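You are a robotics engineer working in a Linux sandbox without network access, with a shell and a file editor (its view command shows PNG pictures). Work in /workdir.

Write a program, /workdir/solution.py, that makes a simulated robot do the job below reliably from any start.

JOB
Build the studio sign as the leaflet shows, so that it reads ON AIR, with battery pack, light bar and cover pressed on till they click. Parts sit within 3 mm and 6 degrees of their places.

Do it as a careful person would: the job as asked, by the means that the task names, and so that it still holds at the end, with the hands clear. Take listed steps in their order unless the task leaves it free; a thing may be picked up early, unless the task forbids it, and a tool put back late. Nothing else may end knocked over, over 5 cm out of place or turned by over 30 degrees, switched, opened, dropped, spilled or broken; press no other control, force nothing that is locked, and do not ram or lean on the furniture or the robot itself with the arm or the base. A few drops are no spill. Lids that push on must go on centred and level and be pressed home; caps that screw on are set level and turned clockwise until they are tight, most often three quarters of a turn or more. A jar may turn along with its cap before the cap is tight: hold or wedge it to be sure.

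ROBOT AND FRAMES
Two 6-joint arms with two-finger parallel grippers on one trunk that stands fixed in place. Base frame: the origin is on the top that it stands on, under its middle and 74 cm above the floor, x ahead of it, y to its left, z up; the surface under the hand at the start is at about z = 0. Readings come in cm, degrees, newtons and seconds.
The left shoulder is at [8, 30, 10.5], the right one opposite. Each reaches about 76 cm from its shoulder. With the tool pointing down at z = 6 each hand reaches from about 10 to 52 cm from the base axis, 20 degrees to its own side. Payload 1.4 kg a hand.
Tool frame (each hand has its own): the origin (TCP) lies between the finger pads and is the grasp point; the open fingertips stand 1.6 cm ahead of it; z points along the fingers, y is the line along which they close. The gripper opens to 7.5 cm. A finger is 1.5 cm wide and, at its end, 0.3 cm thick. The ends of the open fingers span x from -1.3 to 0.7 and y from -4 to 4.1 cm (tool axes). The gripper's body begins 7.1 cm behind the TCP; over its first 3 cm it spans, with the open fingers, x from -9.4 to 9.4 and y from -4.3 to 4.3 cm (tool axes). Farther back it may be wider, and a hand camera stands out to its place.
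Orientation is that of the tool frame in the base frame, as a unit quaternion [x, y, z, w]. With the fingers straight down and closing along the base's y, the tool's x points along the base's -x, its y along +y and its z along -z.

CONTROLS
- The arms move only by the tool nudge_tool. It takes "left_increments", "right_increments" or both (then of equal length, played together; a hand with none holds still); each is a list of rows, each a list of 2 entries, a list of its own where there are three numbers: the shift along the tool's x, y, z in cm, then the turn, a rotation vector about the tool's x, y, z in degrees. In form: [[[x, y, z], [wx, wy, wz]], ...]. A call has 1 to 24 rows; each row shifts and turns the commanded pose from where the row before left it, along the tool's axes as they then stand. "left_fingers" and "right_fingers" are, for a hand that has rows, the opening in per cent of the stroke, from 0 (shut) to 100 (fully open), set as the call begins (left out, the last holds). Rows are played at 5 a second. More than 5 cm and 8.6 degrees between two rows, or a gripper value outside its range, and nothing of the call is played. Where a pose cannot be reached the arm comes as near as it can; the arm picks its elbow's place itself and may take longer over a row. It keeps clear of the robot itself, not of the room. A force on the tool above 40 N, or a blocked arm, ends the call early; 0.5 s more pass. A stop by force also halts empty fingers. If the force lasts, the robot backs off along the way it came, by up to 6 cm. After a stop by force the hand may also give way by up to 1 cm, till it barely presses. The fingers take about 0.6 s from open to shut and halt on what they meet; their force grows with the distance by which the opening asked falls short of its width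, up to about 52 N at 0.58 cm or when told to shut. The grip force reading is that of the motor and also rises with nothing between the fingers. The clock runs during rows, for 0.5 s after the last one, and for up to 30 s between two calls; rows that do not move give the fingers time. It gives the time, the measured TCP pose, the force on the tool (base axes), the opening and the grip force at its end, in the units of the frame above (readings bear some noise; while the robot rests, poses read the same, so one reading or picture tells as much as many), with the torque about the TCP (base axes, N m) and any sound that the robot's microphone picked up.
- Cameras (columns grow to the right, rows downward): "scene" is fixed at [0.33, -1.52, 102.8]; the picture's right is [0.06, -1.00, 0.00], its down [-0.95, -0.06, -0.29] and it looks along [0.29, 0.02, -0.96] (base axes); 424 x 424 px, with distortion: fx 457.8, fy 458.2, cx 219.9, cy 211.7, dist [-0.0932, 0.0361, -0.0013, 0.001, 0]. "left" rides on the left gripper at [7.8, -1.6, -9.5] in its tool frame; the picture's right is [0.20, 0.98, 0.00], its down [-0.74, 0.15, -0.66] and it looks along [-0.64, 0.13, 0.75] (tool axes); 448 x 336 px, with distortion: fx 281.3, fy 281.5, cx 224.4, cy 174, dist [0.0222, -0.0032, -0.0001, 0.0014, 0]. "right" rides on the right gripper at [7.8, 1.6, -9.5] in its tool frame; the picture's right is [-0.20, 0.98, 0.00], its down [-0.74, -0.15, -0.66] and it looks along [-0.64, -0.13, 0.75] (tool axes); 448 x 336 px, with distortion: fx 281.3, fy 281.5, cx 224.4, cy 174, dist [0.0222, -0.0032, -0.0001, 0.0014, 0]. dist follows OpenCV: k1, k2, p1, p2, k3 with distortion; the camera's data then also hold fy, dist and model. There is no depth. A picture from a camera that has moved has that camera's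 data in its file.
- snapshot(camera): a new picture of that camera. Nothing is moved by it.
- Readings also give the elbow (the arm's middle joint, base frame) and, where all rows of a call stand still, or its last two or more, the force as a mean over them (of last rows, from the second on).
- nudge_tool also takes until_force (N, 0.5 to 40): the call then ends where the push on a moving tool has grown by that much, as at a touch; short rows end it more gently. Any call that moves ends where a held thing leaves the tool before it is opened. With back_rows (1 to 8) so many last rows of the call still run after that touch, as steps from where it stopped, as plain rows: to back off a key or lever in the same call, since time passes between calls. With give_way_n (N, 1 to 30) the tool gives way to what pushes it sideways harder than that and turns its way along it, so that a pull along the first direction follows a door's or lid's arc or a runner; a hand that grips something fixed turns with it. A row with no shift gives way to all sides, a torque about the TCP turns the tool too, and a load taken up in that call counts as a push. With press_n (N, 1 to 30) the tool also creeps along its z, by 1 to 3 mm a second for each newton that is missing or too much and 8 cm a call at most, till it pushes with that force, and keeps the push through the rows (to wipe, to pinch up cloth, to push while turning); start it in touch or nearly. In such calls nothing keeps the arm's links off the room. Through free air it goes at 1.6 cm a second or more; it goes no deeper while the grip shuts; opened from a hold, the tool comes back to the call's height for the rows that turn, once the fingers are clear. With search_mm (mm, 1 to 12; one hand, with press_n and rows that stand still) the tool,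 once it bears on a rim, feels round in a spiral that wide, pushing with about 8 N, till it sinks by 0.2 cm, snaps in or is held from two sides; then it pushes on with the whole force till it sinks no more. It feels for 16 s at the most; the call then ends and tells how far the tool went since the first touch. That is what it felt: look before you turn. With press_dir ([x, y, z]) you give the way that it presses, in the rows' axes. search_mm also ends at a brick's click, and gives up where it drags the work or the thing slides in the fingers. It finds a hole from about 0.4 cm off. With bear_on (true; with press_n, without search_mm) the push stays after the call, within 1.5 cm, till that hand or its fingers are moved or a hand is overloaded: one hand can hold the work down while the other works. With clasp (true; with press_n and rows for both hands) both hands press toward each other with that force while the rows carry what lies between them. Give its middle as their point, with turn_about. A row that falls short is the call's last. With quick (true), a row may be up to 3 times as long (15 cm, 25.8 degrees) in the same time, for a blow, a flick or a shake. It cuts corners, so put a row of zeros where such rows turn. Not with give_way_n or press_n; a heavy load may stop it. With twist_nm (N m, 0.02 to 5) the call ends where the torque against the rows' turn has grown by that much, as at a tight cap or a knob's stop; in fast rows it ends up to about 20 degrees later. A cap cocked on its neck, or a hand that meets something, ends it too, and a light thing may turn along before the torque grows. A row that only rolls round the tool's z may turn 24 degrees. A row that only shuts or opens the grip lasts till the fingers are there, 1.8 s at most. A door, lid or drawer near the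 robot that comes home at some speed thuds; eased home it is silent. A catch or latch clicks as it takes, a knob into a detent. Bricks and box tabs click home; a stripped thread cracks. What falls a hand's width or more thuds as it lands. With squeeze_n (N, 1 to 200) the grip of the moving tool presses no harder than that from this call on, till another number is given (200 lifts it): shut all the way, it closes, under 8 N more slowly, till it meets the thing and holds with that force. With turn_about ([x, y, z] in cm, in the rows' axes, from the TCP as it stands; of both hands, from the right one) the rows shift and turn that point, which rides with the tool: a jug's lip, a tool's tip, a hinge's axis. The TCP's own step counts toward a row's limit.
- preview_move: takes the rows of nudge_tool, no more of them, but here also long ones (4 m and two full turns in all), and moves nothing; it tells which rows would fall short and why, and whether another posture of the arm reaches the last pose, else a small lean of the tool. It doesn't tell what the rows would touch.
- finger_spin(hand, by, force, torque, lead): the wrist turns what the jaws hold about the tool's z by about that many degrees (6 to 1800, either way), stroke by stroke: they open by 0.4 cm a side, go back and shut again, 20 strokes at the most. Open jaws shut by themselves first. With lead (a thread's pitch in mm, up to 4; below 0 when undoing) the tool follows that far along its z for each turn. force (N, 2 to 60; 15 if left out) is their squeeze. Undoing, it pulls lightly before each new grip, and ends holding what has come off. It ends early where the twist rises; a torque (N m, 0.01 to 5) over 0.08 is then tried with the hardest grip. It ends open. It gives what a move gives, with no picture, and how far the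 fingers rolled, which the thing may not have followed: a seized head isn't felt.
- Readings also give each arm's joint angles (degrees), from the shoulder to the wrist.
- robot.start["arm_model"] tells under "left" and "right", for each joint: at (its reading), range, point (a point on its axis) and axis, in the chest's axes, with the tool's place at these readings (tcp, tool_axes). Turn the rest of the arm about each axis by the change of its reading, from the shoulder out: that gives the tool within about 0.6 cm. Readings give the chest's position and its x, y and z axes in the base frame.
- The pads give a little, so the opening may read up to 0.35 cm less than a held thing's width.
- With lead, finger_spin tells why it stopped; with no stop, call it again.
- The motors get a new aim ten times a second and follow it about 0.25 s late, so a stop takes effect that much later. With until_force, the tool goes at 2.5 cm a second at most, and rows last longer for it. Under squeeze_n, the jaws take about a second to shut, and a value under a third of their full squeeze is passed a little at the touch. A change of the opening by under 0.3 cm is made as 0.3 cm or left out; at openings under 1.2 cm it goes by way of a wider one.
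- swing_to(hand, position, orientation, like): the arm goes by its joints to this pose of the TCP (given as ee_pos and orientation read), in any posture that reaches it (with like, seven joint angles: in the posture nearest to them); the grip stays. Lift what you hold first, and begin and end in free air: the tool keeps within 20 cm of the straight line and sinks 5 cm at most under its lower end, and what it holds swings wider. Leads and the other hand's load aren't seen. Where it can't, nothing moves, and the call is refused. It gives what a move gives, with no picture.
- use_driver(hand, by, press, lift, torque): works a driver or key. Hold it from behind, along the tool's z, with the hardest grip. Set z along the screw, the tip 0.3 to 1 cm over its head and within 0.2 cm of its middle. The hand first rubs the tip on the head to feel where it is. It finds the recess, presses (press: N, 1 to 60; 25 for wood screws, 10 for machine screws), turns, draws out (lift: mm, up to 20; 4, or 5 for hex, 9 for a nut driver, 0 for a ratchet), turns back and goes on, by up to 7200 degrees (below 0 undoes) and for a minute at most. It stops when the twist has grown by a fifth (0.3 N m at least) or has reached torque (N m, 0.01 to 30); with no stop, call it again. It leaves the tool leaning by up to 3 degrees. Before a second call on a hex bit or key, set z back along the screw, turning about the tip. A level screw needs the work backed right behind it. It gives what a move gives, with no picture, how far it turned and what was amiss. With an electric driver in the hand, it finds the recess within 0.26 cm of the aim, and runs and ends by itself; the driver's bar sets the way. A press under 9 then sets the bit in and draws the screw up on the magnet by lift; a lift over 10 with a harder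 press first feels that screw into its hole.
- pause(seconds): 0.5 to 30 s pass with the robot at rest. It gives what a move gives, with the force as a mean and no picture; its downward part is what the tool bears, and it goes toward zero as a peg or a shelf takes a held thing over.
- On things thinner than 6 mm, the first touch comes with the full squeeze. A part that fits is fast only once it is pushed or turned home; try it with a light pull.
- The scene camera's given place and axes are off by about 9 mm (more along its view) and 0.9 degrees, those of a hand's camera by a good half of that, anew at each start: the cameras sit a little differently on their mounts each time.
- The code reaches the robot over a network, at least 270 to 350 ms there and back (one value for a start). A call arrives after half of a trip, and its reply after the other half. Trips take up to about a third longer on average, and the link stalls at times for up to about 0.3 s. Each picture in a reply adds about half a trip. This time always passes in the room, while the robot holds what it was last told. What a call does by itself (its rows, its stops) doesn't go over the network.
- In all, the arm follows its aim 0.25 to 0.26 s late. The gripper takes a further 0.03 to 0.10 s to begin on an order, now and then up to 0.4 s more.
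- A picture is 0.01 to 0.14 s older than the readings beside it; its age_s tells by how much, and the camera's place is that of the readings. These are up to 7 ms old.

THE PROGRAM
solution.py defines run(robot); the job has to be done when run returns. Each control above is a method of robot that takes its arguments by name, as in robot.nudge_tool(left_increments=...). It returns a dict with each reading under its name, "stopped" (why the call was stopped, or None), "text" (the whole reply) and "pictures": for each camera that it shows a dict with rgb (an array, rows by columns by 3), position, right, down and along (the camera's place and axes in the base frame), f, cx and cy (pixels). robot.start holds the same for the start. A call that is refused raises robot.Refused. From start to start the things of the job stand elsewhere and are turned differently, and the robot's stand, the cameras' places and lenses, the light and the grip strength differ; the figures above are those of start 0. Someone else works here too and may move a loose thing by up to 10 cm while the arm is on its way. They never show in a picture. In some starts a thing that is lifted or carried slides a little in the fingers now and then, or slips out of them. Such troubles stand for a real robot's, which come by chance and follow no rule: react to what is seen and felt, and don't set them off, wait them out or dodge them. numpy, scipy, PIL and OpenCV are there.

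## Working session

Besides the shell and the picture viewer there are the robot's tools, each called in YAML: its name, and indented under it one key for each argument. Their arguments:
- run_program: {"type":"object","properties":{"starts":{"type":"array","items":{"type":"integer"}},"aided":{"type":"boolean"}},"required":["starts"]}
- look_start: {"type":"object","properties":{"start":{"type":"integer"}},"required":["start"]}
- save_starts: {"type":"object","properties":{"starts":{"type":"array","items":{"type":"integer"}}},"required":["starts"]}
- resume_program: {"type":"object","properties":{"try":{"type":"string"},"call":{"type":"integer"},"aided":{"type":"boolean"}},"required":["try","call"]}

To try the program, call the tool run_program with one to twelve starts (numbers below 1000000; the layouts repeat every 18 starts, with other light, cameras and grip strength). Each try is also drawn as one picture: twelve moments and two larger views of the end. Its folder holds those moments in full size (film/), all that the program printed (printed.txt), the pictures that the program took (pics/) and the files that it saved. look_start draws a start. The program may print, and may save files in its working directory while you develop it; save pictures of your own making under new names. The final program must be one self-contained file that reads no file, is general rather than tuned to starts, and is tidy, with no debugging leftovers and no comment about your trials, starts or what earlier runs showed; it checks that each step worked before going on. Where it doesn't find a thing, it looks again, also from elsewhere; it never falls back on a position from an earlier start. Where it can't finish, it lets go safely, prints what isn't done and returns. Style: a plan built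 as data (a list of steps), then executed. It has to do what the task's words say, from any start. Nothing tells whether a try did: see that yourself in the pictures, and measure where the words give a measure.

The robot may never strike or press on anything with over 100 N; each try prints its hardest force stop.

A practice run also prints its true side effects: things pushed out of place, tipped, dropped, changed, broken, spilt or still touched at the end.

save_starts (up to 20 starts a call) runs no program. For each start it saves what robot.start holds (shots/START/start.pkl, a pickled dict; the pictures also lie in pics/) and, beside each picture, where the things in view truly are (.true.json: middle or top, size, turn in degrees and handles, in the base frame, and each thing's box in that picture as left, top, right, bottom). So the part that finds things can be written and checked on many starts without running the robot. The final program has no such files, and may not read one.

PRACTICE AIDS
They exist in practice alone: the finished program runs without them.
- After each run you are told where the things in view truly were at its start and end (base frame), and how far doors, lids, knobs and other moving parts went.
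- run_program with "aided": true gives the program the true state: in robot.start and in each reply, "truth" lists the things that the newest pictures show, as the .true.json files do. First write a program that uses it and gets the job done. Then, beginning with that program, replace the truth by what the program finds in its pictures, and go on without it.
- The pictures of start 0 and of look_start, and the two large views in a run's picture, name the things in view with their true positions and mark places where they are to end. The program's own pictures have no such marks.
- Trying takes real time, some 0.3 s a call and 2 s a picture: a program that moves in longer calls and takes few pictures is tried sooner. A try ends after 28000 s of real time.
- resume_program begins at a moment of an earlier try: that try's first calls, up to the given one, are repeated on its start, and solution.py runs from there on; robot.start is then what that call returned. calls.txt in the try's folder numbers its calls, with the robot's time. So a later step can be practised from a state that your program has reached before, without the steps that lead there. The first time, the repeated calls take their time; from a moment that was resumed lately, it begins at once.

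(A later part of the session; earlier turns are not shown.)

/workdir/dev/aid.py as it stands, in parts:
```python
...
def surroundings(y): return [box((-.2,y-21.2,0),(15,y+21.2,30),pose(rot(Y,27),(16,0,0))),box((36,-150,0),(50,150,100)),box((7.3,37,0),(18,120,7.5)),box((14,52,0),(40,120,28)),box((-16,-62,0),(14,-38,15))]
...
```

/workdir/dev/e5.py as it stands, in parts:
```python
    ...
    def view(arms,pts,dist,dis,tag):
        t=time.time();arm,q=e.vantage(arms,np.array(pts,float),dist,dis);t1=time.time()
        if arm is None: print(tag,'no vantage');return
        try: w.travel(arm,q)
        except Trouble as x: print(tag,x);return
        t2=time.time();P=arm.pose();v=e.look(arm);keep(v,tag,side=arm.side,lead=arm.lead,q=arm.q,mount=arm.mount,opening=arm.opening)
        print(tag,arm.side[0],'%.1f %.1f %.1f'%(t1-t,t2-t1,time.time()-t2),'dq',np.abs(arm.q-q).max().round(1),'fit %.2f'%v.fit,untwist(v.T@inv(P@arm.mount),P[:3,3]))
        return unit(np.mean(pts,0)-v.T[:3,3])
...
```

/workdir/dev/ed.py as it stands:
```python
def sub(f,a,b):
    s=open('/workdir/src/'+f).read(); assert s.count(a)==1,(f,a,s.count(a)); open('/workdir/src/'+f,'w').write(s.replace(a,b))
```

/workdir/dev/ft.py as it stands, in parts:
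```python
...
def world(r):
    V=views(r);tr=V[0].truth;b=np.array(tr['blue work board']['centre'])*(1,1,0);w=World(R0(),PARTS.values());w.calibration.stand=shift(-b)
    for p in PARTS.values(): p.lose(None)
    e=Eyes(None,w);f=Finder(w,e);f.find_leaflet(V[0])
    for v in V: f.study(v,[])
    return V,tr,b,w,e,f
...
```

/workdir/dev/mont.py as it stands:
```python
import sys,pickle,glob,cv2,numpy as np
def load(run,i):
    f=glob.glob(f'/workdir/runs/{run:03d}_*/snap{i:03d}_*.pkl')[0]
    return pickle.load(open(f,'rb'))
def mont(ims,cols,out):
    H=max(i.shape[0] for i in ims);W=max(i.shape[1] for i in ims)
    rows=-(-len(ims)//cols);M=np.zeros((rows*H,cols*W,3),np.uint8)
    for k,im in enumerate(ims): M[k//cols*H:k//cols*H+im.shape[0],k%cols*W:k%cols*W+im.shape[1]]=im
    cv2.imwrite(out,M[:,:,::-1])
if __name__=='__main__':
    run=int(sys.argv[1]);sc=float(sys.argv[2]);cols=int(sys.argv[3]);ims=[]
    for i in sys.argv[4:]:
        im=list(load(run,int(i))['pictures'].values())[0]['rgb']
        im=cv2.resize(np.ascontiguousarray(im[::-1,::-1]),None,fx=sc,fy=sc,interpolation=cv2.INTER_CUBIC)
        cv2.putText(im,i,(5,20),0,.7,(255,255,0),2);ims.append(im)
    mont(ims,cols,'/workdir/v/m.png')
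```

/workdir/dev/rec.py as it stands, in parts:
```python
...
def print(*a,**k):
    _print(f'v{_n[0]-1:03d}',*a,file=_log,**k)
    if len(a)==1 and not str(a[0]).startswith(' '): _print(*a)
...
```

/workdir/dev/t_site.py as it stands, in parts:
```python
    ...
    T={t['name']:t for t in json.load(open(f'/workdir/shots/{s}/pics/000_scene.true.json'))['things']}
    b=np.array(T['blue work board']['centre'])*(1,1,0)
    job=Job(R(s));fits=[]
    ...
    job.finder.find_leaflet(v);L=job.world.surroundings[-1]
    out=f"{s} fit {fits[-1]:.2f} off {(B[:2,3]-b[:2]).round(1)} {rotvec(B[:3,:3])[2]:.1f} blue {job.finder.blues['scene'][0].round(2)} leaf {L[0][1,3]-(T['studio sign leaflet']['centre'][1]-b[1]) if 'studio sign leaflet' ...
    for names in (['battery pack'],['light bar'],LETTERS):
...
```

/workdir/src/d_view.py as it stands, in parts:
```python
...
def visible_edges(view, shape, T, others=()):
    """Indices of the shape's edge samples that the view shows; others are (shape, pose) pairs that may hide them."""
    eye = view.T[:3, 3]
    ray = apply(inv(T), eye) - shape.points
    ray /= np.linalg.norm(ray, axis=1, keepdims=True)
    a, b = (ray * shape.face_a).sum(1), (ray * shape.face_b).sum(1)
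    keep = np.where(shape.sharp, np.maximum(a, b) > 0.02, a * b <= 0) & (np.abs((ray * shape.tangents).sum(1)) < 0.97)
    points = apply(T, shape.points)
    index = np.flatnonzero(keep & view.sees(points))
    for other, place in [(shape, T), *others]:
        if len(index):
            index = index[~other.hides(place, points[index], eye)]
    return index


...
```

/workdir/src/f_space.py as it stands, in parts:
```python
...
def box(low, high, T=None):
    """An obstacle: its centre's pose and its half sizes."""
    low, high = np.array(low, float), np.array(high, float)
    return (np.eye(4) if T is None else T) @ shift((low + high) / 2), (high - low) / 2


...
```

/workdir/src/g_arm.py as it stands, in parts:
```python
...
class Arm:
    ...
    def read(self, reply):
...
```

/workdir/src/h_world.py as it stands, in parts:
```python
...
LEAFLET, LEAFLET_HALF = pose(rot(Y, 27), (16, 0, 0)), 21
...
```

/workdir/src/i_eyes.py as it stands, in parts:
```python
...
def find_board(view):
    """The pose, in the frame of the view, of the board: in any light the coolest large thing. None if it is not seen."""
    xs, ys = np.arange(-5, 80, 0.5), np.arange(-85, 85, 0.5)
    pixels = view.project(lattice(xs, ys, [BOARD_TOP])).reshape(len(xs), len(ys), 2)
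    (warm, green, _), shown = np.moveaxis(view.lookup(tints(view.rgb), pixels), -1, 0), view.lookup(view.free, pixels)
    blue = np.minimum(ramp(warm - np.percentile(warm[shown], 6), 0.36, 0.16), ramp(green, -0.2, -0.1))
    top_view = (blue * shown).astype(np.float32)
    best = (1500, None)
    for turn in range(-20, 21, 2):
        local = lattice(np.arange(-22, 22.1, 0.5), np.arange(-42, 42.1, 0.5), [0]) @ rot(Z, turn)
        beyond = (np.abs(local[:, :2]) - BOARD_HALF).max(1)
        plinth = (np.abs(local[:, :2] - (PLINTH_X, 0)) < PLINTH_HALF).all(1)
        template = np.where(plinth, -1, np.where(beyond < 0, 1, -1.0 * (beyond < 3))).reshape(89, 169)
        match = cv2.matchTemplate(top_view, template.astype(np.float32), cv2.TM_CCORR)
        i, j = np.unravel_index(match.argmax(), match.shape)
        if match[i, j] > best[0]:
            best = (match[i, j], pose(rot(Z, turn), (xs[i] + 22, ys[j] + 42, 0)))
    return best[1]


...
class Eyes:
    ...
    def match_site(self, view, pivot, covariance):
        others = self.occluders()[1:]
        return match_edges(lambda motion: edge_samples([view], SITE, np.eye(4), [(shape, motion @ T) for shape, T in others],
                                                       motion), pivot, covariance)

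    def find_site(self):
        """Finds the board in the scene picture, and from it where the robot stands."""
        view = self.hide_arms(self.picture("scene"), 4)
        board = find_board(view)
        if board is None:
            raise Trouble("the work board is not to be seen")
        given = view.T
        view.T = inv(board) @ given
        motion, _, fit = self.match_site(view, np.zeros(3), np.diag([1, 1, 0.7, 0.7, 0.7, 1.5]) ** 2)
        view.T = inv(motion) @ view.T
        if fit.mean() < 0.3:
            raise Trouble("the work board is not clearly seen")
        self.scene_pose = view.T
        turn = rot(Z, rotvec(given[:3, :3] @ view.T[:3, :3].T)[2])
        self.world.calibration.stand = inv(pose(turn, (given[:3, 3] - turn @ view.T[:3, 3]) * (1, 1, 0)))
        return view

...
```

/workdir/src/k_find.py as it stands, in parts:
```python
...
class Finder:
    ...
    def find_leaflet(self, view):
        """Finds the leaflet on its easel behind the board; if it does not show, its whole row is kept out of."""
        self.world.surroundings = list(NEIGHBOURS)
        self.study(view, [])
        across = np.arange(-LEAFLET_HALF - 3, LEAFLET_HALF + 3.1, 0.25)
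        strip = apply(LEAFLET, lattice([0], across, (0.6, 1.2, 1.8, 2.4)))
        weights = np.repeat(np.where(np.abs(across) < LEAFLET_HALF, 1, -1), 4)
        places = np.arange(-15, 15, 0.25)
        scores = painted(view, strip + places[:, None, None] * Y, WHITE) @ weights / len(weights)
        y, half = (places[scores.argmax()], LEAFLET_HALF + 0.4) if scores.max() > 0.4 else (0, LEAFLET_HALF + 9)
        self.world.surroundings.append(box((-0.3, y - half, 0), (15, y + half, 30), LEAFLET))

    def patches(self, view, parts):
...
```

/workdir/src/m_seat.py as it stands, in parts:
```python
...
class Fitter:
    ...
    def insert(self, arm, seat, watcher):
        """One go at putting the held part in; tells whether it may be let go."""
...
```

View /workdir/v/m.png

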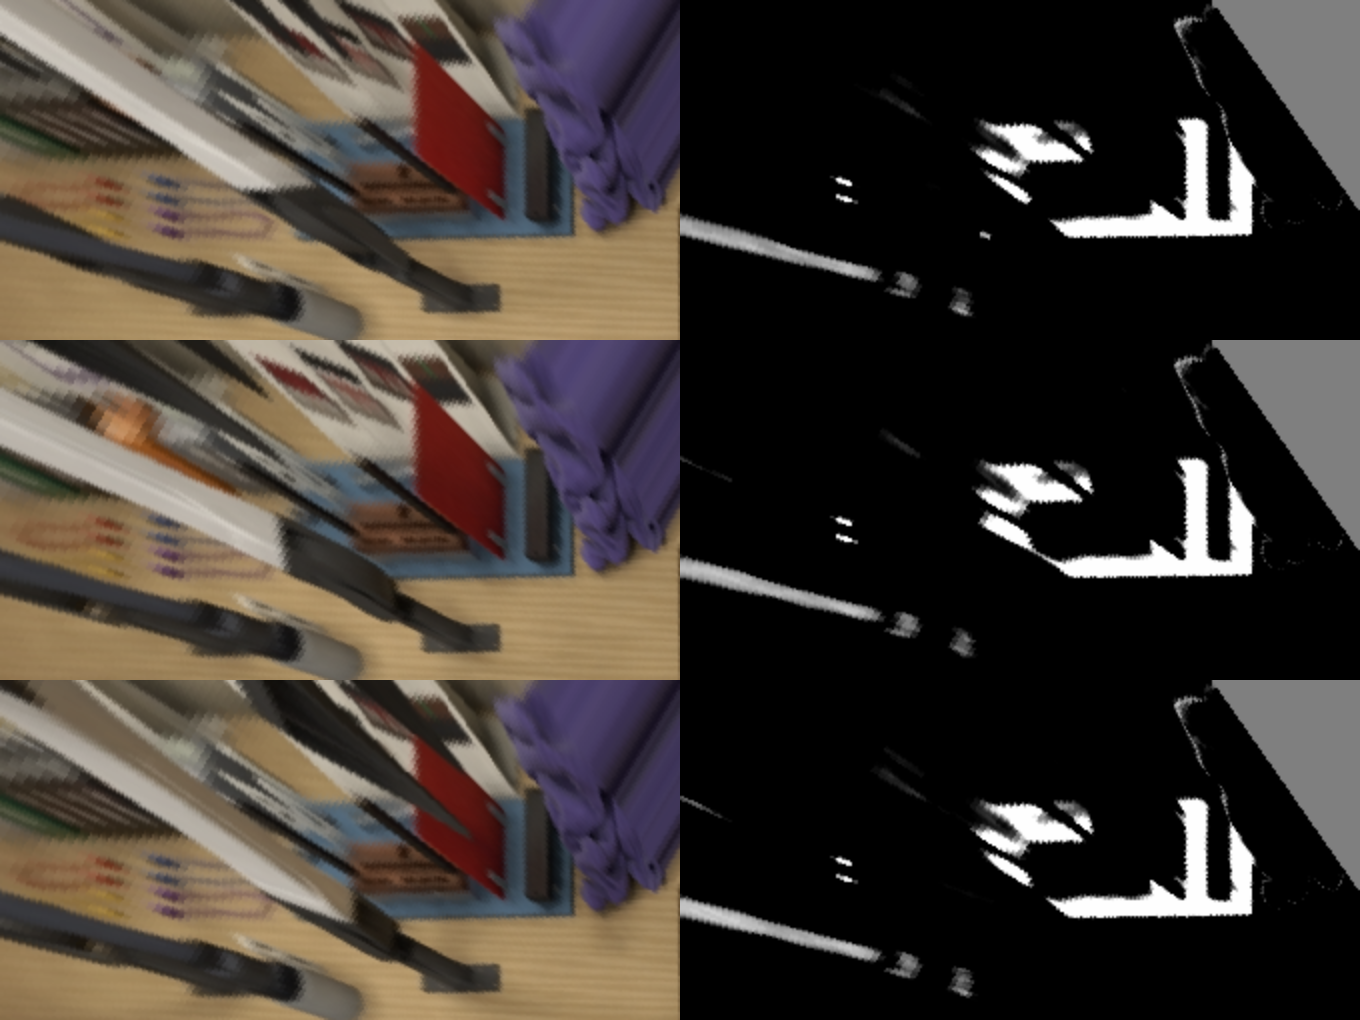

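save_starts:
  starts: [314,315,307,500,501,502,503,504,505,506,507,508,509,510,511,512,513,514,515,516]

```text
shots/314: start.pkl, pics/000_scene.true.json, pics/000_right.true.json, pics/000_left.true.json
shots/315: start.pkl, pics/000_scene.true.json, pics/000_right.true.json, pics/000_left.true.json
shots/307: start.pkl, pics/000_scene.true.json, pics/000_right.true.json, pics/000_left.true.json
shots/500: start.pkl, pics/000_scene.true.json, pics/000_right.true.json, pics/000_left.true.json
shots/501: start.pkl, pics/000_scene.true.json, pics/000_right.true.json, pics/000_left.true.json
shots/502: start.pkl, pics/000_scene.true.json, pics/000_right.true.json, pics/000_left.true.json
shots/503: start.pkl, pics/000_scene.true.json, pics/000_right.true.json, pics/000_left.true.json
shots/504: start.pkl, pics/000_scene.true.json, pics/000_right.true.json, pics/000_left.true.json
shots/505: start.pkl, pics/000_scene.true.json, pics/000_right.true.json, pics/000_left.true.json
shots/506: start.pkl, pics/000_scene.true.json, pics/000_right.true.json, pics/000_left.true.json
shots/507: start.pkl, pics/000_scene.true.json, pics/000_right.true.json, pics/000_left.true.json
shots/508: start.pkl, pics/000_scene.true.json, pics/000_right.true.json, pics/000_left.true.json
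shots/509: start.pkl, pics/000_scene.true.json, pics/000_right.true.json, pics/000_left.true.json
shots/510: start.pkl, pics/000_scene.true.json, pics/000_right.true.json, pics/000_left.true.json
shots/511: start.pkl, pics/000_scene.true.json, pics/000_right.true.json, pics/000_left.true.json
shots/512: start.pkl, pics/000_scene.true.json, pics/000_right.true.json, pics/000_left.true.json
shots/513: start.pkl, pics/000_scene.true.json, pics/000_right.true.json, pics/000_left.true.json
shots/514: start.pkl, pics/000_scene.true.json, pics/000_right.true.json, pics/000_left.true.json
shots/515: start.pkl, pics/000_scene.true.json, pics/000_right.true.json, pics/000_left.true.json
shots/516: start.pkl, pics/000_scene.true.json, pics/000_right.true.json, pics/000_left.true.json
```

save_starts:
  starts: [517,518,519,520,521,522,523,524,525,526,527,528,529,530,531,532,533,534,535,536]

```text
shots/517: start.pkl, pics/000_scene.true.json, pics/000_right.true.json, pics/000_left.true.json
shots/518: start.pkl, pics/000_scene.true.json, pics/000_right.true.json, pics/000_left.true.json
shots/519: start.pkl, pics/000_scene.true.json, pics/000_right.true.json, pics/000_left.true.json
shots/520: start.pkl, pics/000_scene.true.json, pics/000_right.true.json, pics/000_left.true.json
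shots/521: start.pkl, pics/000_scene.true.json, pics/000_right.true.json, pics/000_left.true.json
shots/522: start.pkl, pics/000_scene.true.json, pics/000_right.true.json, pics/000_left.true.json
shots/523: start.pkl, pics/000_scene.true.json, pics/000_right.true.json, pics/000_left.true.json
shots/524: start.pkl, pics/000_scene.true.json, pics/000_right.true.json, pics/000_left.true.json
shots/525: start.pkl, pics/000_scene.true.json, pics/000_right.true.json, pics/000_left.true.json
shots/526: start.pkl, pics/000_scene.true.json, pics/000_right.true.json, pics/000_left.true.json
shots/527: start.pkl, pics/000_scene.true.json, pics/000_right.true.json, pics/000_left.true.json
shots/528: start.pkl, pics/000_scene.true.json, pics/000_right.true.json, pics/000_left.true.json
shots/529: start.pkl, pics/000_scene.true.json, pics/000_right.true.json, pics/000_left.true.json
shots/530: start.pkl, pics/000_scene.true.json, pics/000_right.true.json, pics/000_left.true.json
shots/531: start.pkl, pics/000_scene.true.json, pics/000_right.true.json, pics/000_left.true.json
shots/532: start.pkl, pics/000_scene.true.json, pics/000_right.true.json, pics/000_left.true.json
shots/533: start.pkl, pics/000_scene.true.json, pics/000_right.true.json, pics/000_left.true.json
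shots/534: start.pkl, pics/000_scene.true.json, pics/000_right.true.json, pics/000_left.true.json
shots/535: start.pkl, pics/000_scene.true.json, pics/000_right.true.json, pics/000_left.true.json
shots/536: start.pkl, pics/000_scene.true.json, pics/000_right.true.json, pics/000_left.true.json
```

save_starts:
  starts: [537,538,539,540,541,542,543,544,545,546,547,548,549,550,551,552,553,554,555,556]

```text
shots/537: start.pkl, pics/000_scene.true.json, pics/000_right.true.json, pics/000_left.true.json
shots/538: start.pkl, pics/000_scene.true.json, pics/000_right.true.json, pics/000_left.true.json
shots/539: start.pkl, pics/000_scene.true.json, pics/000_right.true.json, pics/000_left.true.json
shots/540: start.pkl, pics/000_scene.true.json, pics/000_right.true.json, pics/000_left.true.json
shots/541: start.pkl, pics/000_scene.true.json, pics/000_right.true.json, pics/000_left.true.json
shots/542: start.pkl, pics/000_scene.true.json, pics/000_right.true.json, pics/000_left.true.json
shots/543: start.pkl, pics/000_scene.true.json, pics/000_right.true.json, pics/000_left.true.json
shots/544: start.pkl, pics/000_scene.true.json, pics/000_right.true.json, pics/000_left.true.json
shots/545: start.pkl, pics/000_scene.true.json, pics/000_right.true.json, pics/000_left.true.json
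shots/546: start.pkl, pics/000_scene.true.json, pics/000_right.true.json, pics/000_left.true.json
shots/547: start.pkl, pics/000_scene.true.json, pics/000_right.true.json, pics/000_left.true.json
shots/548: start.pkl, pics/000_scene.true.json, pics/000_right.true.json, pics/000_left.true.json
shots/549: start.pkl, pics/000_scene.true.json, pics/000_right.true.json, pics/000_left.true.json
shots/550: start.pkl, pics/000_scene.true.json, pics/000_right.true.json, pics/000_left.true.json
shots/551: start.pkl, pics/000_scene.true.json, pics/000_right.true.json, pics/000_left.true.json
shots/552: start.pkl, pics/000_scene.true.json, pics/000_right.true.json, pics/000_left.true.json
shots/553: start.pkl, pics/000_scene.true.json, pics/000_right.true.json, pics/000_left.true.json
shots/554: start.pkl, pics/000_scene.true.json, pics/000_right.true.json, pics/000_left.true.json
shots/555: start.pkl, pics/000_scene.true.json, pics/000_right.true.json, pics/000_left.true.json
shots/556: start.pkl, pics/000_scene.true.json, pics/000_right.true.json, pics/000_left.true.json
```

save_starts:
  starts: [557,558,559,560,561,562,563,564,565,566,567,568,569,570,571,572,573,574,575,576]

```text
shots/557: start.pkl, pics/000_scene.true.json, pics/000_right.true.json, pics/000_left.true.json
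shots/558: start.pkl, pics/000_scene.true.json, pics/000_right.true.json, pics/000_left.true.json
shots/559: start.pkl, pics/000_scene.true.json, pics/000_right.true.json, pics/000_left.true.json
shots/560: start.pkl, pics/000_scene.true.json, pics/000_right.true.json, pics/000_left.true.json
shots/561: start.pkl, pics/000_scene.true.json, pics/000_right.true.json, pics/000_left.true.json
shots/562: start.pkl, pics/000_scene.true.json, pics/000_right.true.json, pics/000_left.true.json
shots/563: start.pkl, pics/000_scene.true.json, pics/000_right.true.json, pics/000_left.true.json
shots/564: start.pkl, pics/000_scene.true.json, pics/000_right.true.json, pics/000_left.true.json
shots/565: start.pkl, pics/000_scene.true.json, pics/000_right.true.json, pics/000_left.true.json
shots/566: start.pkl, pics/000_scene.true.json, pics/000_right.true.json, pics/000_left.true.json
shots/567: start.pkl, pics/000_scene.true.json, pics/000_right.true.json, pics/000_left.true.json
shots/568: start.pkl, pics/000_scene.true.json, pics/000_right.true.json, pics/000_left.true.json
shots/569: start.pkl, pics/000_scene.true.json, pics/000_right.true.json, pics/000_left.true.json
shots/570: start.pkl, pics/000_scene.true.json, pics/000_right.true.json, pics/000_left.true.json
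shots/571: start.pkl, pics/000_scene.true.json, pics/000_right.true.json, pics/000_left.true.json
shots/572: start.pkl, pics/000_scene.true.json, pics/000_right.true.json, pics/000_left.true.json
shots/573: start.pkl, pics/000_scene.true.json, pics/000_right.true.json, pics/000_left.true.json
shots/574: start.pkl, pics/000_scene.true.json, pics/000_right.true.json, pics/000_left.true.json
shots/575: start.pkl, pics/000_scene.true.json, pics/000_right.true.json, pics/000_left.true.json
shots/576: start.pkl, pics/000_scene.true.json, pics/000_right.true.json, pics/000_left.true.json
```

save_starts:
  starts: [577,578,579,580,581,582,583,584,585,586,587,588,589,590,591,592,593,594,595,596]

```text
shots/577: start.pkl, pics/000_scene.true.json, pics/000_right.true.json, pics/000_left.true.json
shots/578: start.pkl, pics/000_scene.true.json, pics/000_right.true.json, pics/000_left.true.json
shots/579: start.pkl, pics/000_scene.true.json, pics/000_right.true.json, pics/000_left.true.json
shots/580: start.pkl, pics/000_scene.true.json, pics/000_right.true.json, pics/000_left.true.json
shots/581: start.pkl, pics/000_scene.true.json, pics/000_right.true.json, pics/000_left.true.json
shots/582: start.pkl, pics/000_scene.true.json, pics/000_right.true.json, pics/000_left.true.json
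shots/583: start.pkl, pics/000_scene.true.json, pics/000_right.true.json, pics/000_left.true.json
shots/584: start.pkl, pics/000_scene.true.json, pics/000_right.true.json, pics/000_left.true.json
shots/585: start.pkl, pics/000_scene.true.json, pics/000_right.true.json, pics/000_left.true.json
shots/586: start.pkl, pics/000_scene.true.json, pics/000_right.true.json, pics/000_left.true.json
shots/587: start.pkl, pics/000_scene.true.json, pics/000_right.true.json, pics/000_left.true.json
shots/588: start.pkl, pics/000_scene.true.json, pics/000_right.true.json, pics/000_left.true.json
shots/589: start.pkl, pics/000_scene.true.json, pics/000_right.true.json, pics/000_left.true.json
shots/590: start.pkl, pics/000_scene.true.json, pics/000_right.true.json, pics/000_left.true.json
shots/591: start.pkl, pics/000_scene.true.json, pics/000_right.true.json, pics/000_left.true.json
shots/592: start.pkl, pics/000_scene.true.json, pics/000_right.true.json, pics/000_left.true.json
shots/593: start.pkl, pics/000_scene.true.json, pics/000_right.true.json, pics/000_left.true.json
shots/594: start.pkl, pics/000_scene.true.json, pics/000_right.true.json, pics/000_left.true.json
shots/595: start.pkl, pics/000_scene.true.json, pics/000_right.true.json, pics/000_left.true.json
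shots/596: start.pkl, pics/000_scene.true.json, pics/000_right.true.json, pics/000_left.true.json
```

```bash
cd /workdir; export OMP_NUM_THREADS=1 OPENBLAS_NUM_THREADS=1; python3 - <<'E'
import json,glob,os,numpy as np,sys,cv2
sys.path.insert(0,'dev')
from mont import mont
from PIL import Image
np.set_printoptions(precision=2,suppress=True,linewidth=200)
rows=[]
for f in sorted(glob.glob('shots/*/pics/000_scene.json')):
    s=f.split('/')[1]
    d=json.load(open(f))
    rows.append((int(s),np.array(d['position']),np.array(d['along']),d.get('f',d.get('fx'))))
print(len(rows))
rows=sorted(rows,key=lambda r:r[2][2],reverse=True)
for r in rows[:20]: print(*r)
ims=[]
for r in rows[:12]:
    im=np.array(Image.open(f'shots/{r[0]}/pics/000_scene.png').convert('RGB'));im=cv2.resize(im,(380,380));cv2.putText(im,str(r[0]),(5,20),0,.7,(255,255,0),2);ims.append(im)
mont(ims,4,'v/m.png')
E
```

```text
178
314 [ -45.08 -130.18   43.91] [ 0.5   0.83 -0.24] 442.9
551 [-27.7   65.07  53.77] [ 0.57 -0.73 -0.38] 410.3
229 [-35.12 -57.64  48.9 ] [ 0.67  0.63 -0.4 ] 341.0
562 [-28.9   58.89  54.84] [ 0.64 -0.65 -0.4 ] 446.9
595 [-57.67  81.67  66.33] [ 0.69 -0.59 -0.42] 525.6
583 [ -70.28 -163.95  128.8 ] [ 0.44  0.73 -0.52] 525.6
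554 [ -70.01 -152.73  144.64] [ 0.43  0.67 -0.6 ] 525.6
213 [-42.57  67.5   96.99] [ 0.55 -0.53 -0.65] 525.6
243 [-40.83  65.34 100.44] [ 0.55 -0.49 -0.68] 525.6
586 [-58.17  81.83 128.6 ] [ 0.53 -0.49 -0.69] 525.6
315 [-19.51 -45.59  85.31] [ 0.48  0.49 -0.73] 366.3
307 [-15.1   51.92  81.49] [ 0.45 -0.49 -0.75] 480.6
548 [-23.34  39.27  93.4 ] [ 0.44 -0.46 -0.77] 525.6
502 [-14.47 -42.45  89.25] [ 0.42  0.45 -0.79] 371.5
541 [ -0.68 -51.23  87.64] [ 0.27  0.54 -0.8 ] 383.3
515 [-7.45 41.12 96.03] [ 0.32 -0.51 -0.8 ] 497.4
219 [-7.92 -0.23 62.58] [ 0.59 -0.02 -0.81] 225.7
13 [-23.31 -81.76 152.87] [ 0.29  0.49 -0.82] 525.6
230 [-29.46 -84.56 153.8 ] [ 0.31  0.46 -0.83] 525.6
552 [-11.23  -7.86 105.32] [ 0.32  0.3  -0.9 ] 351.5
```

View /workdir/v/m.png

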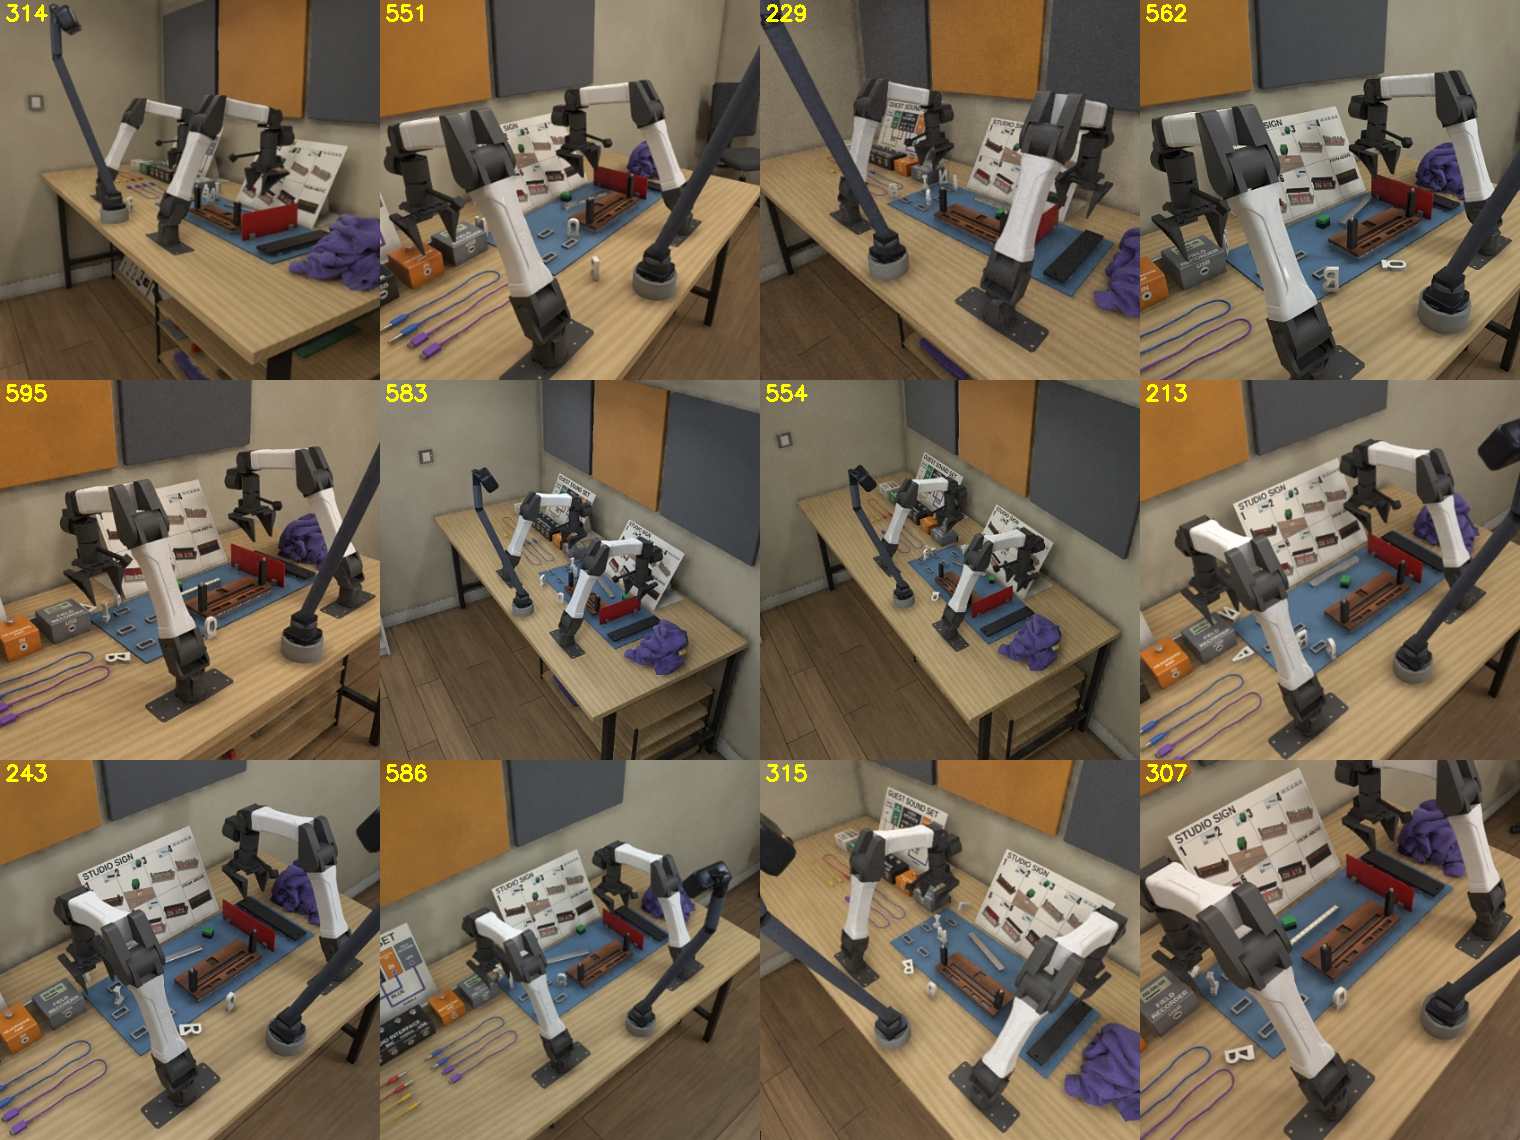

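```bash
cd /workdir; export OMP_NUM_THREADS=1 OPENBLAS_NUM_THREADS=1; cp -r src src_bak_1500; python3 - <<'E'
exec(open('/workdir/dev/ed.py').read())
sub('i_eyes.py','''    """The pose, in the frame of the view, of the board: in any light the coolest large thing. None if it is not seen."""
''','''    """The pose, in the frame of the view, of the board: in any light the coolest large thing. None if it is not seen.

    Much of it may be hidden, so other colours count for little against it.
    """
''')
sub('i_eyes.py','''    top_view = (blue * shown).astype(np.float32)
    best = (1500, None)''','''    top_view = (np.maximum(blue, -0.25) * shown).astype(np.float32)
    best = (1000, None)''')
sub('i_eyes.py','''        motion, _, fit = self.match_site(view, np.zeros(3), np.diag([1, 1, 0.7, 0.7, 0.7, 1.5]) ** 2)
''','''        eye = view.T[:3, 3]
        along_sight = np.append(eye * math.radians(0.7) * np.linalg.norm(eye[:2]) / eye[2], (0, 0, 0))
        spread = np.diag([1, 1, 0.7, 0.7, 0.7, 1.5]) ** 2 + np.outer(along_sight, along_sight)
        motion, _, fit = self.match_site(view, np.zeros(3), spread)
''')
E
(python3 dev/t_site.py 314 551 229 562 595 583 554 213 243 586 315 307 548 502 541 515 219 13 230 552 > v/a.txt 2>&1 &  python3 dev/t_site.py $(seq 500 530) > v/b.txt 2>&1; wait); cat v/a.txt; echo; cut -c1-120 v/b.txt
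```

```text
314 fit 0.61 off [-0.4  0.8] 0.5 blue [-0.34  0.02  4.4 ] leaf 0.0 30 | 0/1+0 | 0/1+1 | 0/2+1
551 fit 0.68 off [ 1.4 -0.8] -0.6 blue [-0.38  0.03  4.67] leaf -12.0 21 | 1/1+0 | 0/1+0 | 0/2+2
229 fit 0.70 off [-0.6 -1.8] -0.1 blue [-0.43  0.03  4.39] leaf 99.0 30 | 0/0+0 | 0/0+2 | 0/5+2
562 fit 0.77 off [-0.8 -1.4] -1.1 blue [-0.48  0.04  4.55] leaf -0.2 21 | 1/1+0 | 0/1+2 | 2/2+0
595 fit 0.76 off [-0.3  1.5] 0.1 blue [-0.34  0.03  4.54] leaf 99.0 30 | 0/0+0 | 0/0+1 | 2/4+2
583 fit 0.71 off [0.3 0. ] -0.1 blue [-0.5   0.02  4.47] leaf 99.0 30 | 1/1+0 | 0/0+1 | 2/2+6
554 fit 0.72 off [-0.7  0.1] 0.8 blue [-0.45  0.04  4.42] leaf 0.0 30 | 0/0+0 | 0/0+2 | 1/3+1
213 fit 0.71 off [ 0.1 -1.6] -0.1 blue [-0.41  0.03  4.62] leaf -0.8 21 | 1/1+0 | 0/1+1 | 3/3+0
243 fit 0.76 off [ 0.5 -0.2] -0.2 blue [-0.48  0.03  4.46] leaf -0.8 21 | 1/1+0 | 1/1+1 | 1/1+3
586 fit 0.73 off [ 0.1 -3.3] -0.4 blue [-0.5   0.04  4.59] leaf -1.0 21 | 1/1+0 | 0/1+0 | 1/1+1
315 fit 0.73 off [1.  0.3] -0.2 blue [-0.41  0.03  4.63] leaf 99.0 21 | 0/0+0 | 0/1+3 | 4/5+2
307 fit 0.74 off [ 2.3 -0. ] 1.8 blue [-0.37  0.02  4.53] leaf 99.0 21 | 0/0+0 | 0/0+2 | 3/3+1
548 fit 0.81 off [-0.4 -0.6] -0.2 blue [-0.47  0.04  4.63] leaf 99.0 21 | 0/0+1 | 0/1+0 | 5/5+0
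502 fit 0.76 off [0.3 1. ] -0.1 blue [-0.45  0.04  4.54] leaf 99.0 21 | 0/0+1 | 1/1+4 | 5/5+0
541 fit 0.77 off [0.8 0.7] 0.1 blue [-0.41  0.03  4.65] leaf 99.0 21 | 1/1+0 | 0/1+2 | 4/5+1
515 fit 0.75 off [-0.7  0.1] -0.2 blue [-0.46  0.03  4.54] leaf 99.0 21 | 1/1+0 | 0/1+0 | 5/5+1
219 fit 0.74 off [ 1.  -0.5] 0.0 blue [-0.47  0.04  4.71] leaf 99.0 21 | 1/1+0 | 1/1+2 | 4/4+2
13 fit 0.77 off [-0.   0.4] 0.1 blue [-0.47  0.02  4.7 ] leaf -2.5 30 | 0/0+1 | 1/1+0 | 4/4+1
230 fit 0.73 off [ 0.2 -0.9] 0.3 blue [-0.39  0.01  4.65] leaf 0.0 30 | 0/0+0 | 1/1+3 | 4/5+1
552 fit 0.77 off [-0.4 -1.1] -0.5 blue [-0.43  0.03  4.55] leaf -0.2 21 | 1/1+0 | 1/1+0 | 2/2+1

500 fit 0.82 off [0.5 0.2] 0.0 blue [-0.47  0.03  4.57] leaf 0.2 21 | 1/1+0 | 1/1+2 | 4/4+1
501 fit 0.77 off [ 0.8 -0.3] -0.0 blue [-0.41  0.03  4.55] leaf 0.2 21 | 1/1+0 | 1/1+1 | 5/5+0
502 fit 0.76 off [0.3 1. ] -0.1 blue [-0.45  0.04  4.54] leaf 99.0 21 | 0/0+1 | 1/1+4 | 5/5+0
503 fit 0.77 off [ 1.2 -0.6] 0.1 blue [-0.37  0.02  4.51] leaf 0.2 21 | 1/1+0 | 1/1+0 | 5/5+0
504 fit 0.78 off [-0.1  1.5] 0.4 blue [-0.37  0.03  4.57] leaf -0.3 21 | 1/1+0 | 1/1+1 | 3/4+0
505 fit 0.77 off [-0.3 -1. ] -1.0 blue [-0.35  0.02  4.65] leaf 99.0 21 | 1/1+0 | 1/1+0 | 2/2+1
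506 fit 0.85 off [ 0.2 -0.4] -0.1 blue [-0.46  0.03  4.69] leaf 99.0 21 | 1/1+0 | 1/1+0 | 4/4+0
507 fit 0.84 off [1.3 1.3] 1.6 blue [-0.41  0.03  4.76] leaf 99.0 21 | 1/1+0 | 1/1+0 | 3/3+0
508 fit 0.78 off [0.9 0.6] 0.4 blue [-0.47  0.03  4.57] leaf 0.3 21 | 1/1+0 | 0/1+2 | 5/5+1
509 fit 0.78 off [-0.4  0.4] 0.9 blue [-0.42  0.04  4.58] leaf 99.0 21 | 1/1+0 | 1/1+0 | 4/4+0
510 fit 0.76 off [ 0.1 -0.6] -0.5 blue [-0.44  0.02  4.69] leaf 99.0 21 | 1/1+0 | 0/1+1 | 5/5+1
511 fit 0.74 off [1.  1.3] 1.3 blue [-0.34  0.04  4.53] leaf 99.0 21 | 1/1+0 | 1/1+1 | 5/5+0
512 fit 0.82 off [0.5 0.4] 0.0 blue [-0.27  0.02  4.68] leaf 99.0 21 | 0/0+0 | 1/1+0 | 5/5+1
513 fit 0.77 off [-0.5 -0.4] 0.0 blue [-0.4   0.04  4.57] leaf 99.0 21 | 1/1+0 | 1/1+1 | 4/4+0
514 fit 0.81 off [-0.1 -0.6] -0.5 blue [-0.45  0.03  4.56] leaf 99.0 21 | 1/1+0 | 1/1+0 | 5/5+0
515 fit 0.75 off [-0.7  0.1] -0.2 blue [-0.46  0.03  4.54] leaf 99.0 21 | 1/1+0 | 0/1+0 | 5/5+1
516 fit 0.79 off [-0.3 -0. ] -0.2 blue [-0.41  0.03  4.62] leaf -0.2 21 | 1/1+0 | 1/1+0 | 1/1+2
517 fit 0.78 off [-0.1  0.8] 0.4 blue [-0.4   0.03  4.53] leaf 99.0 21 | 1/1+0 | 1/1+0 | 2/2+0
518 fit 0.83 off [-0.5  0.9] 0.3 blue [-0.41  0.03  4.58] leaf 0.2 21 | 1/1+0 | 1/1+2 | 5/5+0
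519 fit 0.85 off [-0.2  0.5] -0.2 blue [-0.43  0.03  4.56] leaf 0.2 21 | 1/1+0 | 1/1+1 | 5/5+0
520 fit 0.79 off [ 0.7 -0.4] 0.0 blue [-0.4   0.03  4.43] leaf 99.0 21 | 1/1+0 | 1/1+0 | 4/4+0
521 fit 0.78 off [0.3 0.6] -0.2 blue [-0.47  0.04  4.35] leaf 0.5 21 | 1/1+0 | 1/1+0 | 5/5+0
522 fit 0.85 off [-0.7 -0.3] -0.3 blue [-0.45  0.04  4.54] leaf 99.0 21 | 1/1+0 | 1/1+1 | 4/4+1
523 fit 0.80 off [ 1.3 -0.4] -0.3 blue [-0.35  0.04  4.6 ] leaf 99.0 21 | 1/1+0 | 1/1+0 | 2/2+0
524 fit 0.78 off [0.1 0.5] 0.6 blue [-0.41  0.04  4.49] leaf 99.0 21 | 1/1+0 | 1/1+0 | 4/4+0
525 fit 0.81 off [ 0.1 -0.3] 0.5 blue [-0.36  0.04  4.52] leaf 99.0 21 | 1/1+0 | 1/1+1 | 3/3+0
526 fit 0.79 off [-1.   0.6] -1.0 blue [-0.43  0.03  4.62] leaf 0.3 21 | 1/1+0 | 0/1+2 | 5/5+1
527 fit 0.85 off [0.4 0.3] -0.3 blue [-0.4   0.04  4.6 ] leaf 99.0 21 | 1/1+0 | 1/1+0 | 4/4+1
528 fit 0.80 off [-0.1  1.2] 0.4 blue [-0.35  0.02  4.59] leaf 99.0 21 | 0/0+1 | 1/1+0 | 5/5+1
529 fit 0.78 off [0.2 0.4] -0.4 blue [-0.45  0.01  4.71] leaf 99.0 21 | 1/1+0 | 1/1+1 | 5/5+0
530 fit 0.82 off [-0.4 -0.1] -0.4 blue [-0.39  0.03  4.54] leaf 99.0 21 | 0/0+0 | 1/1+0 | 5/5+1
```

```bash
cd /workdir; export OMP_NUM_THREADS=1 OPENBLAS_NUM_THREADS=1; python3 - <<'E'
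import json,glob,numpy as np,collections
L=collections.defaultdict(list)
for f in sorted(glob.glob('shots/*/pics/000_*.true.json')):
    s=int(f.split('/')[1]);T={t['name']:t for t in json.load(open(f))['things']}
    if 'studio sign leaflet' in T and 'blue work board' in T:
        L[s%18].append(tuple(np.round(np.array(T['studio sign leaflet']['centre'])-T['blue work board']['centre'],1)[:2]))
for k in sorted(L): print(k,set(L[k]))
exec(open('/workdir/dev/ed.py').read())
sub('k_find.py','''        y, half = (places[scores.argmax()], LEAFLET_HALF + 0.4) if scores.max() > 0.4 else (0, LEAFLET_HALF + 9)
        self.world.surroundings.append(box((-0.3, y - half, 0), (15, y + half, 30), LEAFLET))
''','''        likely = places[scores > scores.max() - 0.06] if scores.max() > 0.4 else np.array([-9, 9])
        self.world.surroundings.append(box((-0.3, likely.min() - LEAFLET_HALF, 0), (15, likely.max() + LEAFLET_HALF, 30), LEAFLET))
''')
E
sed -i 's/{L\[1\]\[1\]:.0f}/{L[1][1]:.1f}/' dev/t_site.py
(python3 dev/t_site.py 314 551 229 562 595 583 554 213 243 586 315 307  > v/a.txt 2>&1 &  python3 dev/t_site.py $(seq 531 550) $(seq 553 575) > v/b.txt 2>&1; wait); cut -c1-90 v/a.txt; echo; cut -c1-90 v/b.txt | awk '{printf "%s;  ", $0} NR%2==0 {print ""}' | sed 's/blue \[[^]]*\]//g'
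```

```text
0 {(np.float64(25.7), np.float64(-0.2))}
4 {(np.float64(25.7), np.float64(-0.1))}
8 {(np.float64(25.5), np.float64(0.0))}
9 {(np.float64(25.5), np.float64(0.0))}
10 {(np.float64(25.5), np.float64(0.0))}
11 {(np.float64(25.5), np.float64(0.0))}
12 {(np.float64(25.5), np.float64(0.0))}
13 {(np.float64(25.9), np.float64(2.5))}
14 {(np.float64(25.5), np.float64(0.0))}
15 {(np.float64(25.8), np.float64(-2.5))}
16 {(np.float64(25.5), np.float64(0.0))}
17 {(np.float64(25.5), np.float64(0.0))}
314 fit 0.61 off [-0.4  0.8] 0.5 blue [-0.34  0.02  4.4 ] leaf 0.0 30.0 | 0/1+0 | 0/1+1 | 
551 fit 0.68 off [ 1.4 -0.8] -0.6 blue [-0.38  0.03  4.67] leaf -3.8 31.5 | 1/1+0 | 0/1+0 
229 fit 0.70 off [-0.6 -1.8] -0.1 blue [-0.43  0.03  4.39] leaf 99.0 30.0 | 0/0+0 | 0/0+2 
562 fit 0.77 off [-0.8 -1.4] -1.1 blue [-0.48  0.04  4.55] leaf -0.5 22.6 | 1/1+0 | 0/1+2 
595 fit 0.76 off [-0.3  1.5] 0.1 blue [-0.34  0.03  4.54] leaf 99.0 30.0 | 0/0+0 | 0/0+1 |
583 fit 0.71 off [0.3 0. ] -0.1 blue [-0.5   0.02  4.47] leaf 99.0 30.0 | 1/1+0 | 0/0+1 | 
554 fit 0.72 off [-0.7  0.1] 0.8 blue [-0.45  0.04  4.42] leaf 0.0 30.0 | 0/0+0 | 0/0+2 | 
213 fit 0.71 off [ 0.1 -1.6] -0.1 blue [-0.41  0.03  4.62] leaf -1.4 23.1 | 1/1+0 | 0/1+1 
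243 fit 0.76 off [ 0.5 -0.2] -0.2 blue [-0.48  0.03  4.46] leaf -1.5 23.0 | 1/1+0 | 1/1+1 
586 fit 0.73 off [ 0.1 -3.3] -0.4 blue [-0.5   0.04  4.59] leaf -1.2 22.2 | 1/1+0 | 0/1+0 
315 fit 0.73 off [1.  0.3] -0.2 blue [-0.41  0.03  4.63] leaf 99.0 23.0 | 0/0+0 | 0/1+3 | 
307 fit 0.74 off [ 2.3 -0. ] 1.8 blue [-0.37  0.02  4.53] leaf 99.0 23.0 | 0/0+0 | 0/0+2 |

531 fit 0.80 off [-0.1  0.1] 0.0  leaf 99.0 22.0 | 1/1+0 | 1/1+1 |;  532 fit 0.84 off [0.5 0.1] -0.0  leaf 99.0 22.2 | 1/1+0 | 1/1+0 | ;  
533 fit 0.76 off [-0.6  0.6] 0.1  leaf 99.0 22.0 | 0/0+0 | 0/0+0 |;  534 fit 0.79 off [-0.2 -0.7] 0.6  leaf -0.1 21.9 | 1/1+0 | 1/1+0 |;  
535 fit 0.83 off [ 0.4 -0.4] 0.3  leaf 99.0 21.9 | 1/1+0 | 1/1+0 |;  536 fit 0.78 off [0.4 0.6] 0.1  leaf -0.1 21.9 | 1/1+0 | 1/1+2 | 4;  
537 fit 0.82 off [-0.1  0. ] -0.0  leaf 1.1 22.9 | 1/1+0 | 1/1+1 |;  538 fit 0.76 off [ 0.4 -0.7] 0.5  leaf 99.0 22.0 | 1/1+0 | 1/1+0 |;  
539 fit 0.80 off [-1.1  0.7] -0.0  leaf 0.9 22.9 | 1/1+0 | 1/1+0 |;  540 fit 0.80 off [ 1.1 -0.6] -0.3  leaf 99.0 21.8 | 1/1+0 | 1/1+0 ;  
541 fit 0.77 off [0.8 0.7] 0.1  leaf 99.0 28.5 | 1/1+0 | 0/1+2 | 4;  542 fit 0.79 off [-0.3  0.3] -0.1  leaf 99.0 21.9 | 1/1+0 | 1/1+0 ;  
543 fit 0.81 off [ 0.9 -0.6] -0.1  leaf 99.0 23.0 | 1/1+0 | 1/1+1 ;  544 fit 0.77 off [0.2 0.5] 0.2  leaf 1.2 22.9 | 1/1+0 | 0/1+2 | 5/;  
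545 fit 0.75 off [-0.4 -0.4] 0.7  leaf 99.0 21.9 | 1/1+0 | 1/1+0 |;  546 fit 0.83 off [ 1.2 -0.5] -0.3  leaf 99.0 22.0 | 0/0+1 | 1/1+0 ;  
547 fit 0.75 off [-0.4  0.7] -0.3  leaf 99.0 22.1 | 1/1+0 | 1/1+0 ;  548 fit 0.81 off [-0.4 -0.6] -0.2  leaf 99.0 23.1 | 0/0+1 | 0/1+0 ;  
549 fit 0.81 off [0.3 0.2] 0.3  leaf 99.0 22.0 | 1/1+0 | 1/1+1 | 4;  550 fit 0.83 off [0.5 0.7] 0.1  leaf 99.0 22.0 | 1/1+0 | 1/1+0 | 5;  
553 fit 0.77 off [-1.4  0.2] 0.5  leaf 99.0 21.9 | 1/1+0 | 1/1+0 |;  554 fit 0.72 off [-0.7  0.1] 0.8  leaf 0.0 30.0 | 0/0+0 | 0/0+2 | ;  
555 fit 0.76 off [0.4 0.4] 0.3  leaf 1.1 22.9 | 1/1+0 | 1/1+0 | 5/;  556 fit 0.81 off [-0.7 -0.1] 0.4  leaf 99.0 22.0 | 1/1+0 | 1/1+0 |;  
557 fit 0.78 off [0.6 0.6] 0.2  leaf 0.9 22.6 | 1/1+0 | 1/1+0 | 5/;  558 fit 0.79 off [ 0.2 -0.3] 0.7  leaf 99.0 21.6 | 1/1+0 | 1/1+1 |;  
559 fit 0.75 off [ 1.6 -0. ] -0.8  leaf 99.0 22.1 | 1/1+0 | 1/1+0 ;  560 fit 0.75 off [ 0. -1.] -0.4  leaf 99.0 22.5 | 1/1+0 | 1/1+0 | ;  
561 fit 0.84 off [1.  0.7] 1.2  leaf 99.0 22.9 | 1/1+0 | 1/1+1 | 3;  562 fit 0.77 off [-0.8 -1.4] -1.1  leaf -0.5 22.6 | 1/1+0 | 0/1+2 ;  
563 fit 0.74 off [0.4 0.6] 0.8  leaf 99.0 21.9 | 1/1+0 | 1/1+0 | 4;  564 fit 0.79 off [-0.1 -0.1] 0.4  leaf 99.0 30.0 | 1/1+0 | 0/0+0 |;  
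565 fit 0.77 off [-0.3 -0.3] 0.6  leaf 99.0 23.0 | 1/1+0 | 1/1+1 |;  566 fit 0.78 off [ 0.9 -1.3] 0.2  leaf 99.0 22.0 | 0/0+0 | 0/0+0 |;  
567 fit 0.77 off [0.2 0.1] 0.1  leaf 99.0 22.0 | 1/1+0 | 1/1+1 | 4;  568 fit 0.75 off [ 0.1 -0.1] -0.4  leaf 99.0 22.0 | 1/1+0 | 1/1+0 ;  
569 fit 0.81 off [ 0.8 -0.9] 0.1  leaf 99.0 21.9 | 0/0+0 | 0/0+0 |;  570 fit 0.79 off [-0.2 -1.3] 0.0  leaf -0.2 21.8 | 1/1+0 | 1/1+0 |;  
571 fit 0.76 off [-0.5 -0.1] 0.6  leaf 99.0 21.9 | 1/1+0 | 1/1+0 |;  572 fit 0.80 off [ 0.5 -1.1] -0.4  leaf 0.6 22.1 | 1/1+0 | 1/1+3 |;  
573 fit 0.74 off [ 1.2 -1.5] -1.1  leaf 1.1 22.9 | 1/1+0 | 1/1+1 |;  574 fit 0.76 off [0.5 1.3] 0.8  leaf 0.0 21.8 | 1/1+0 | 1/1+0 | 3/;  
575 fit 0.78 off [-1.2  0.6] 0.5  leaf 0.6 22.1 | 1/1+0 | 1/1+0 | ;  
```

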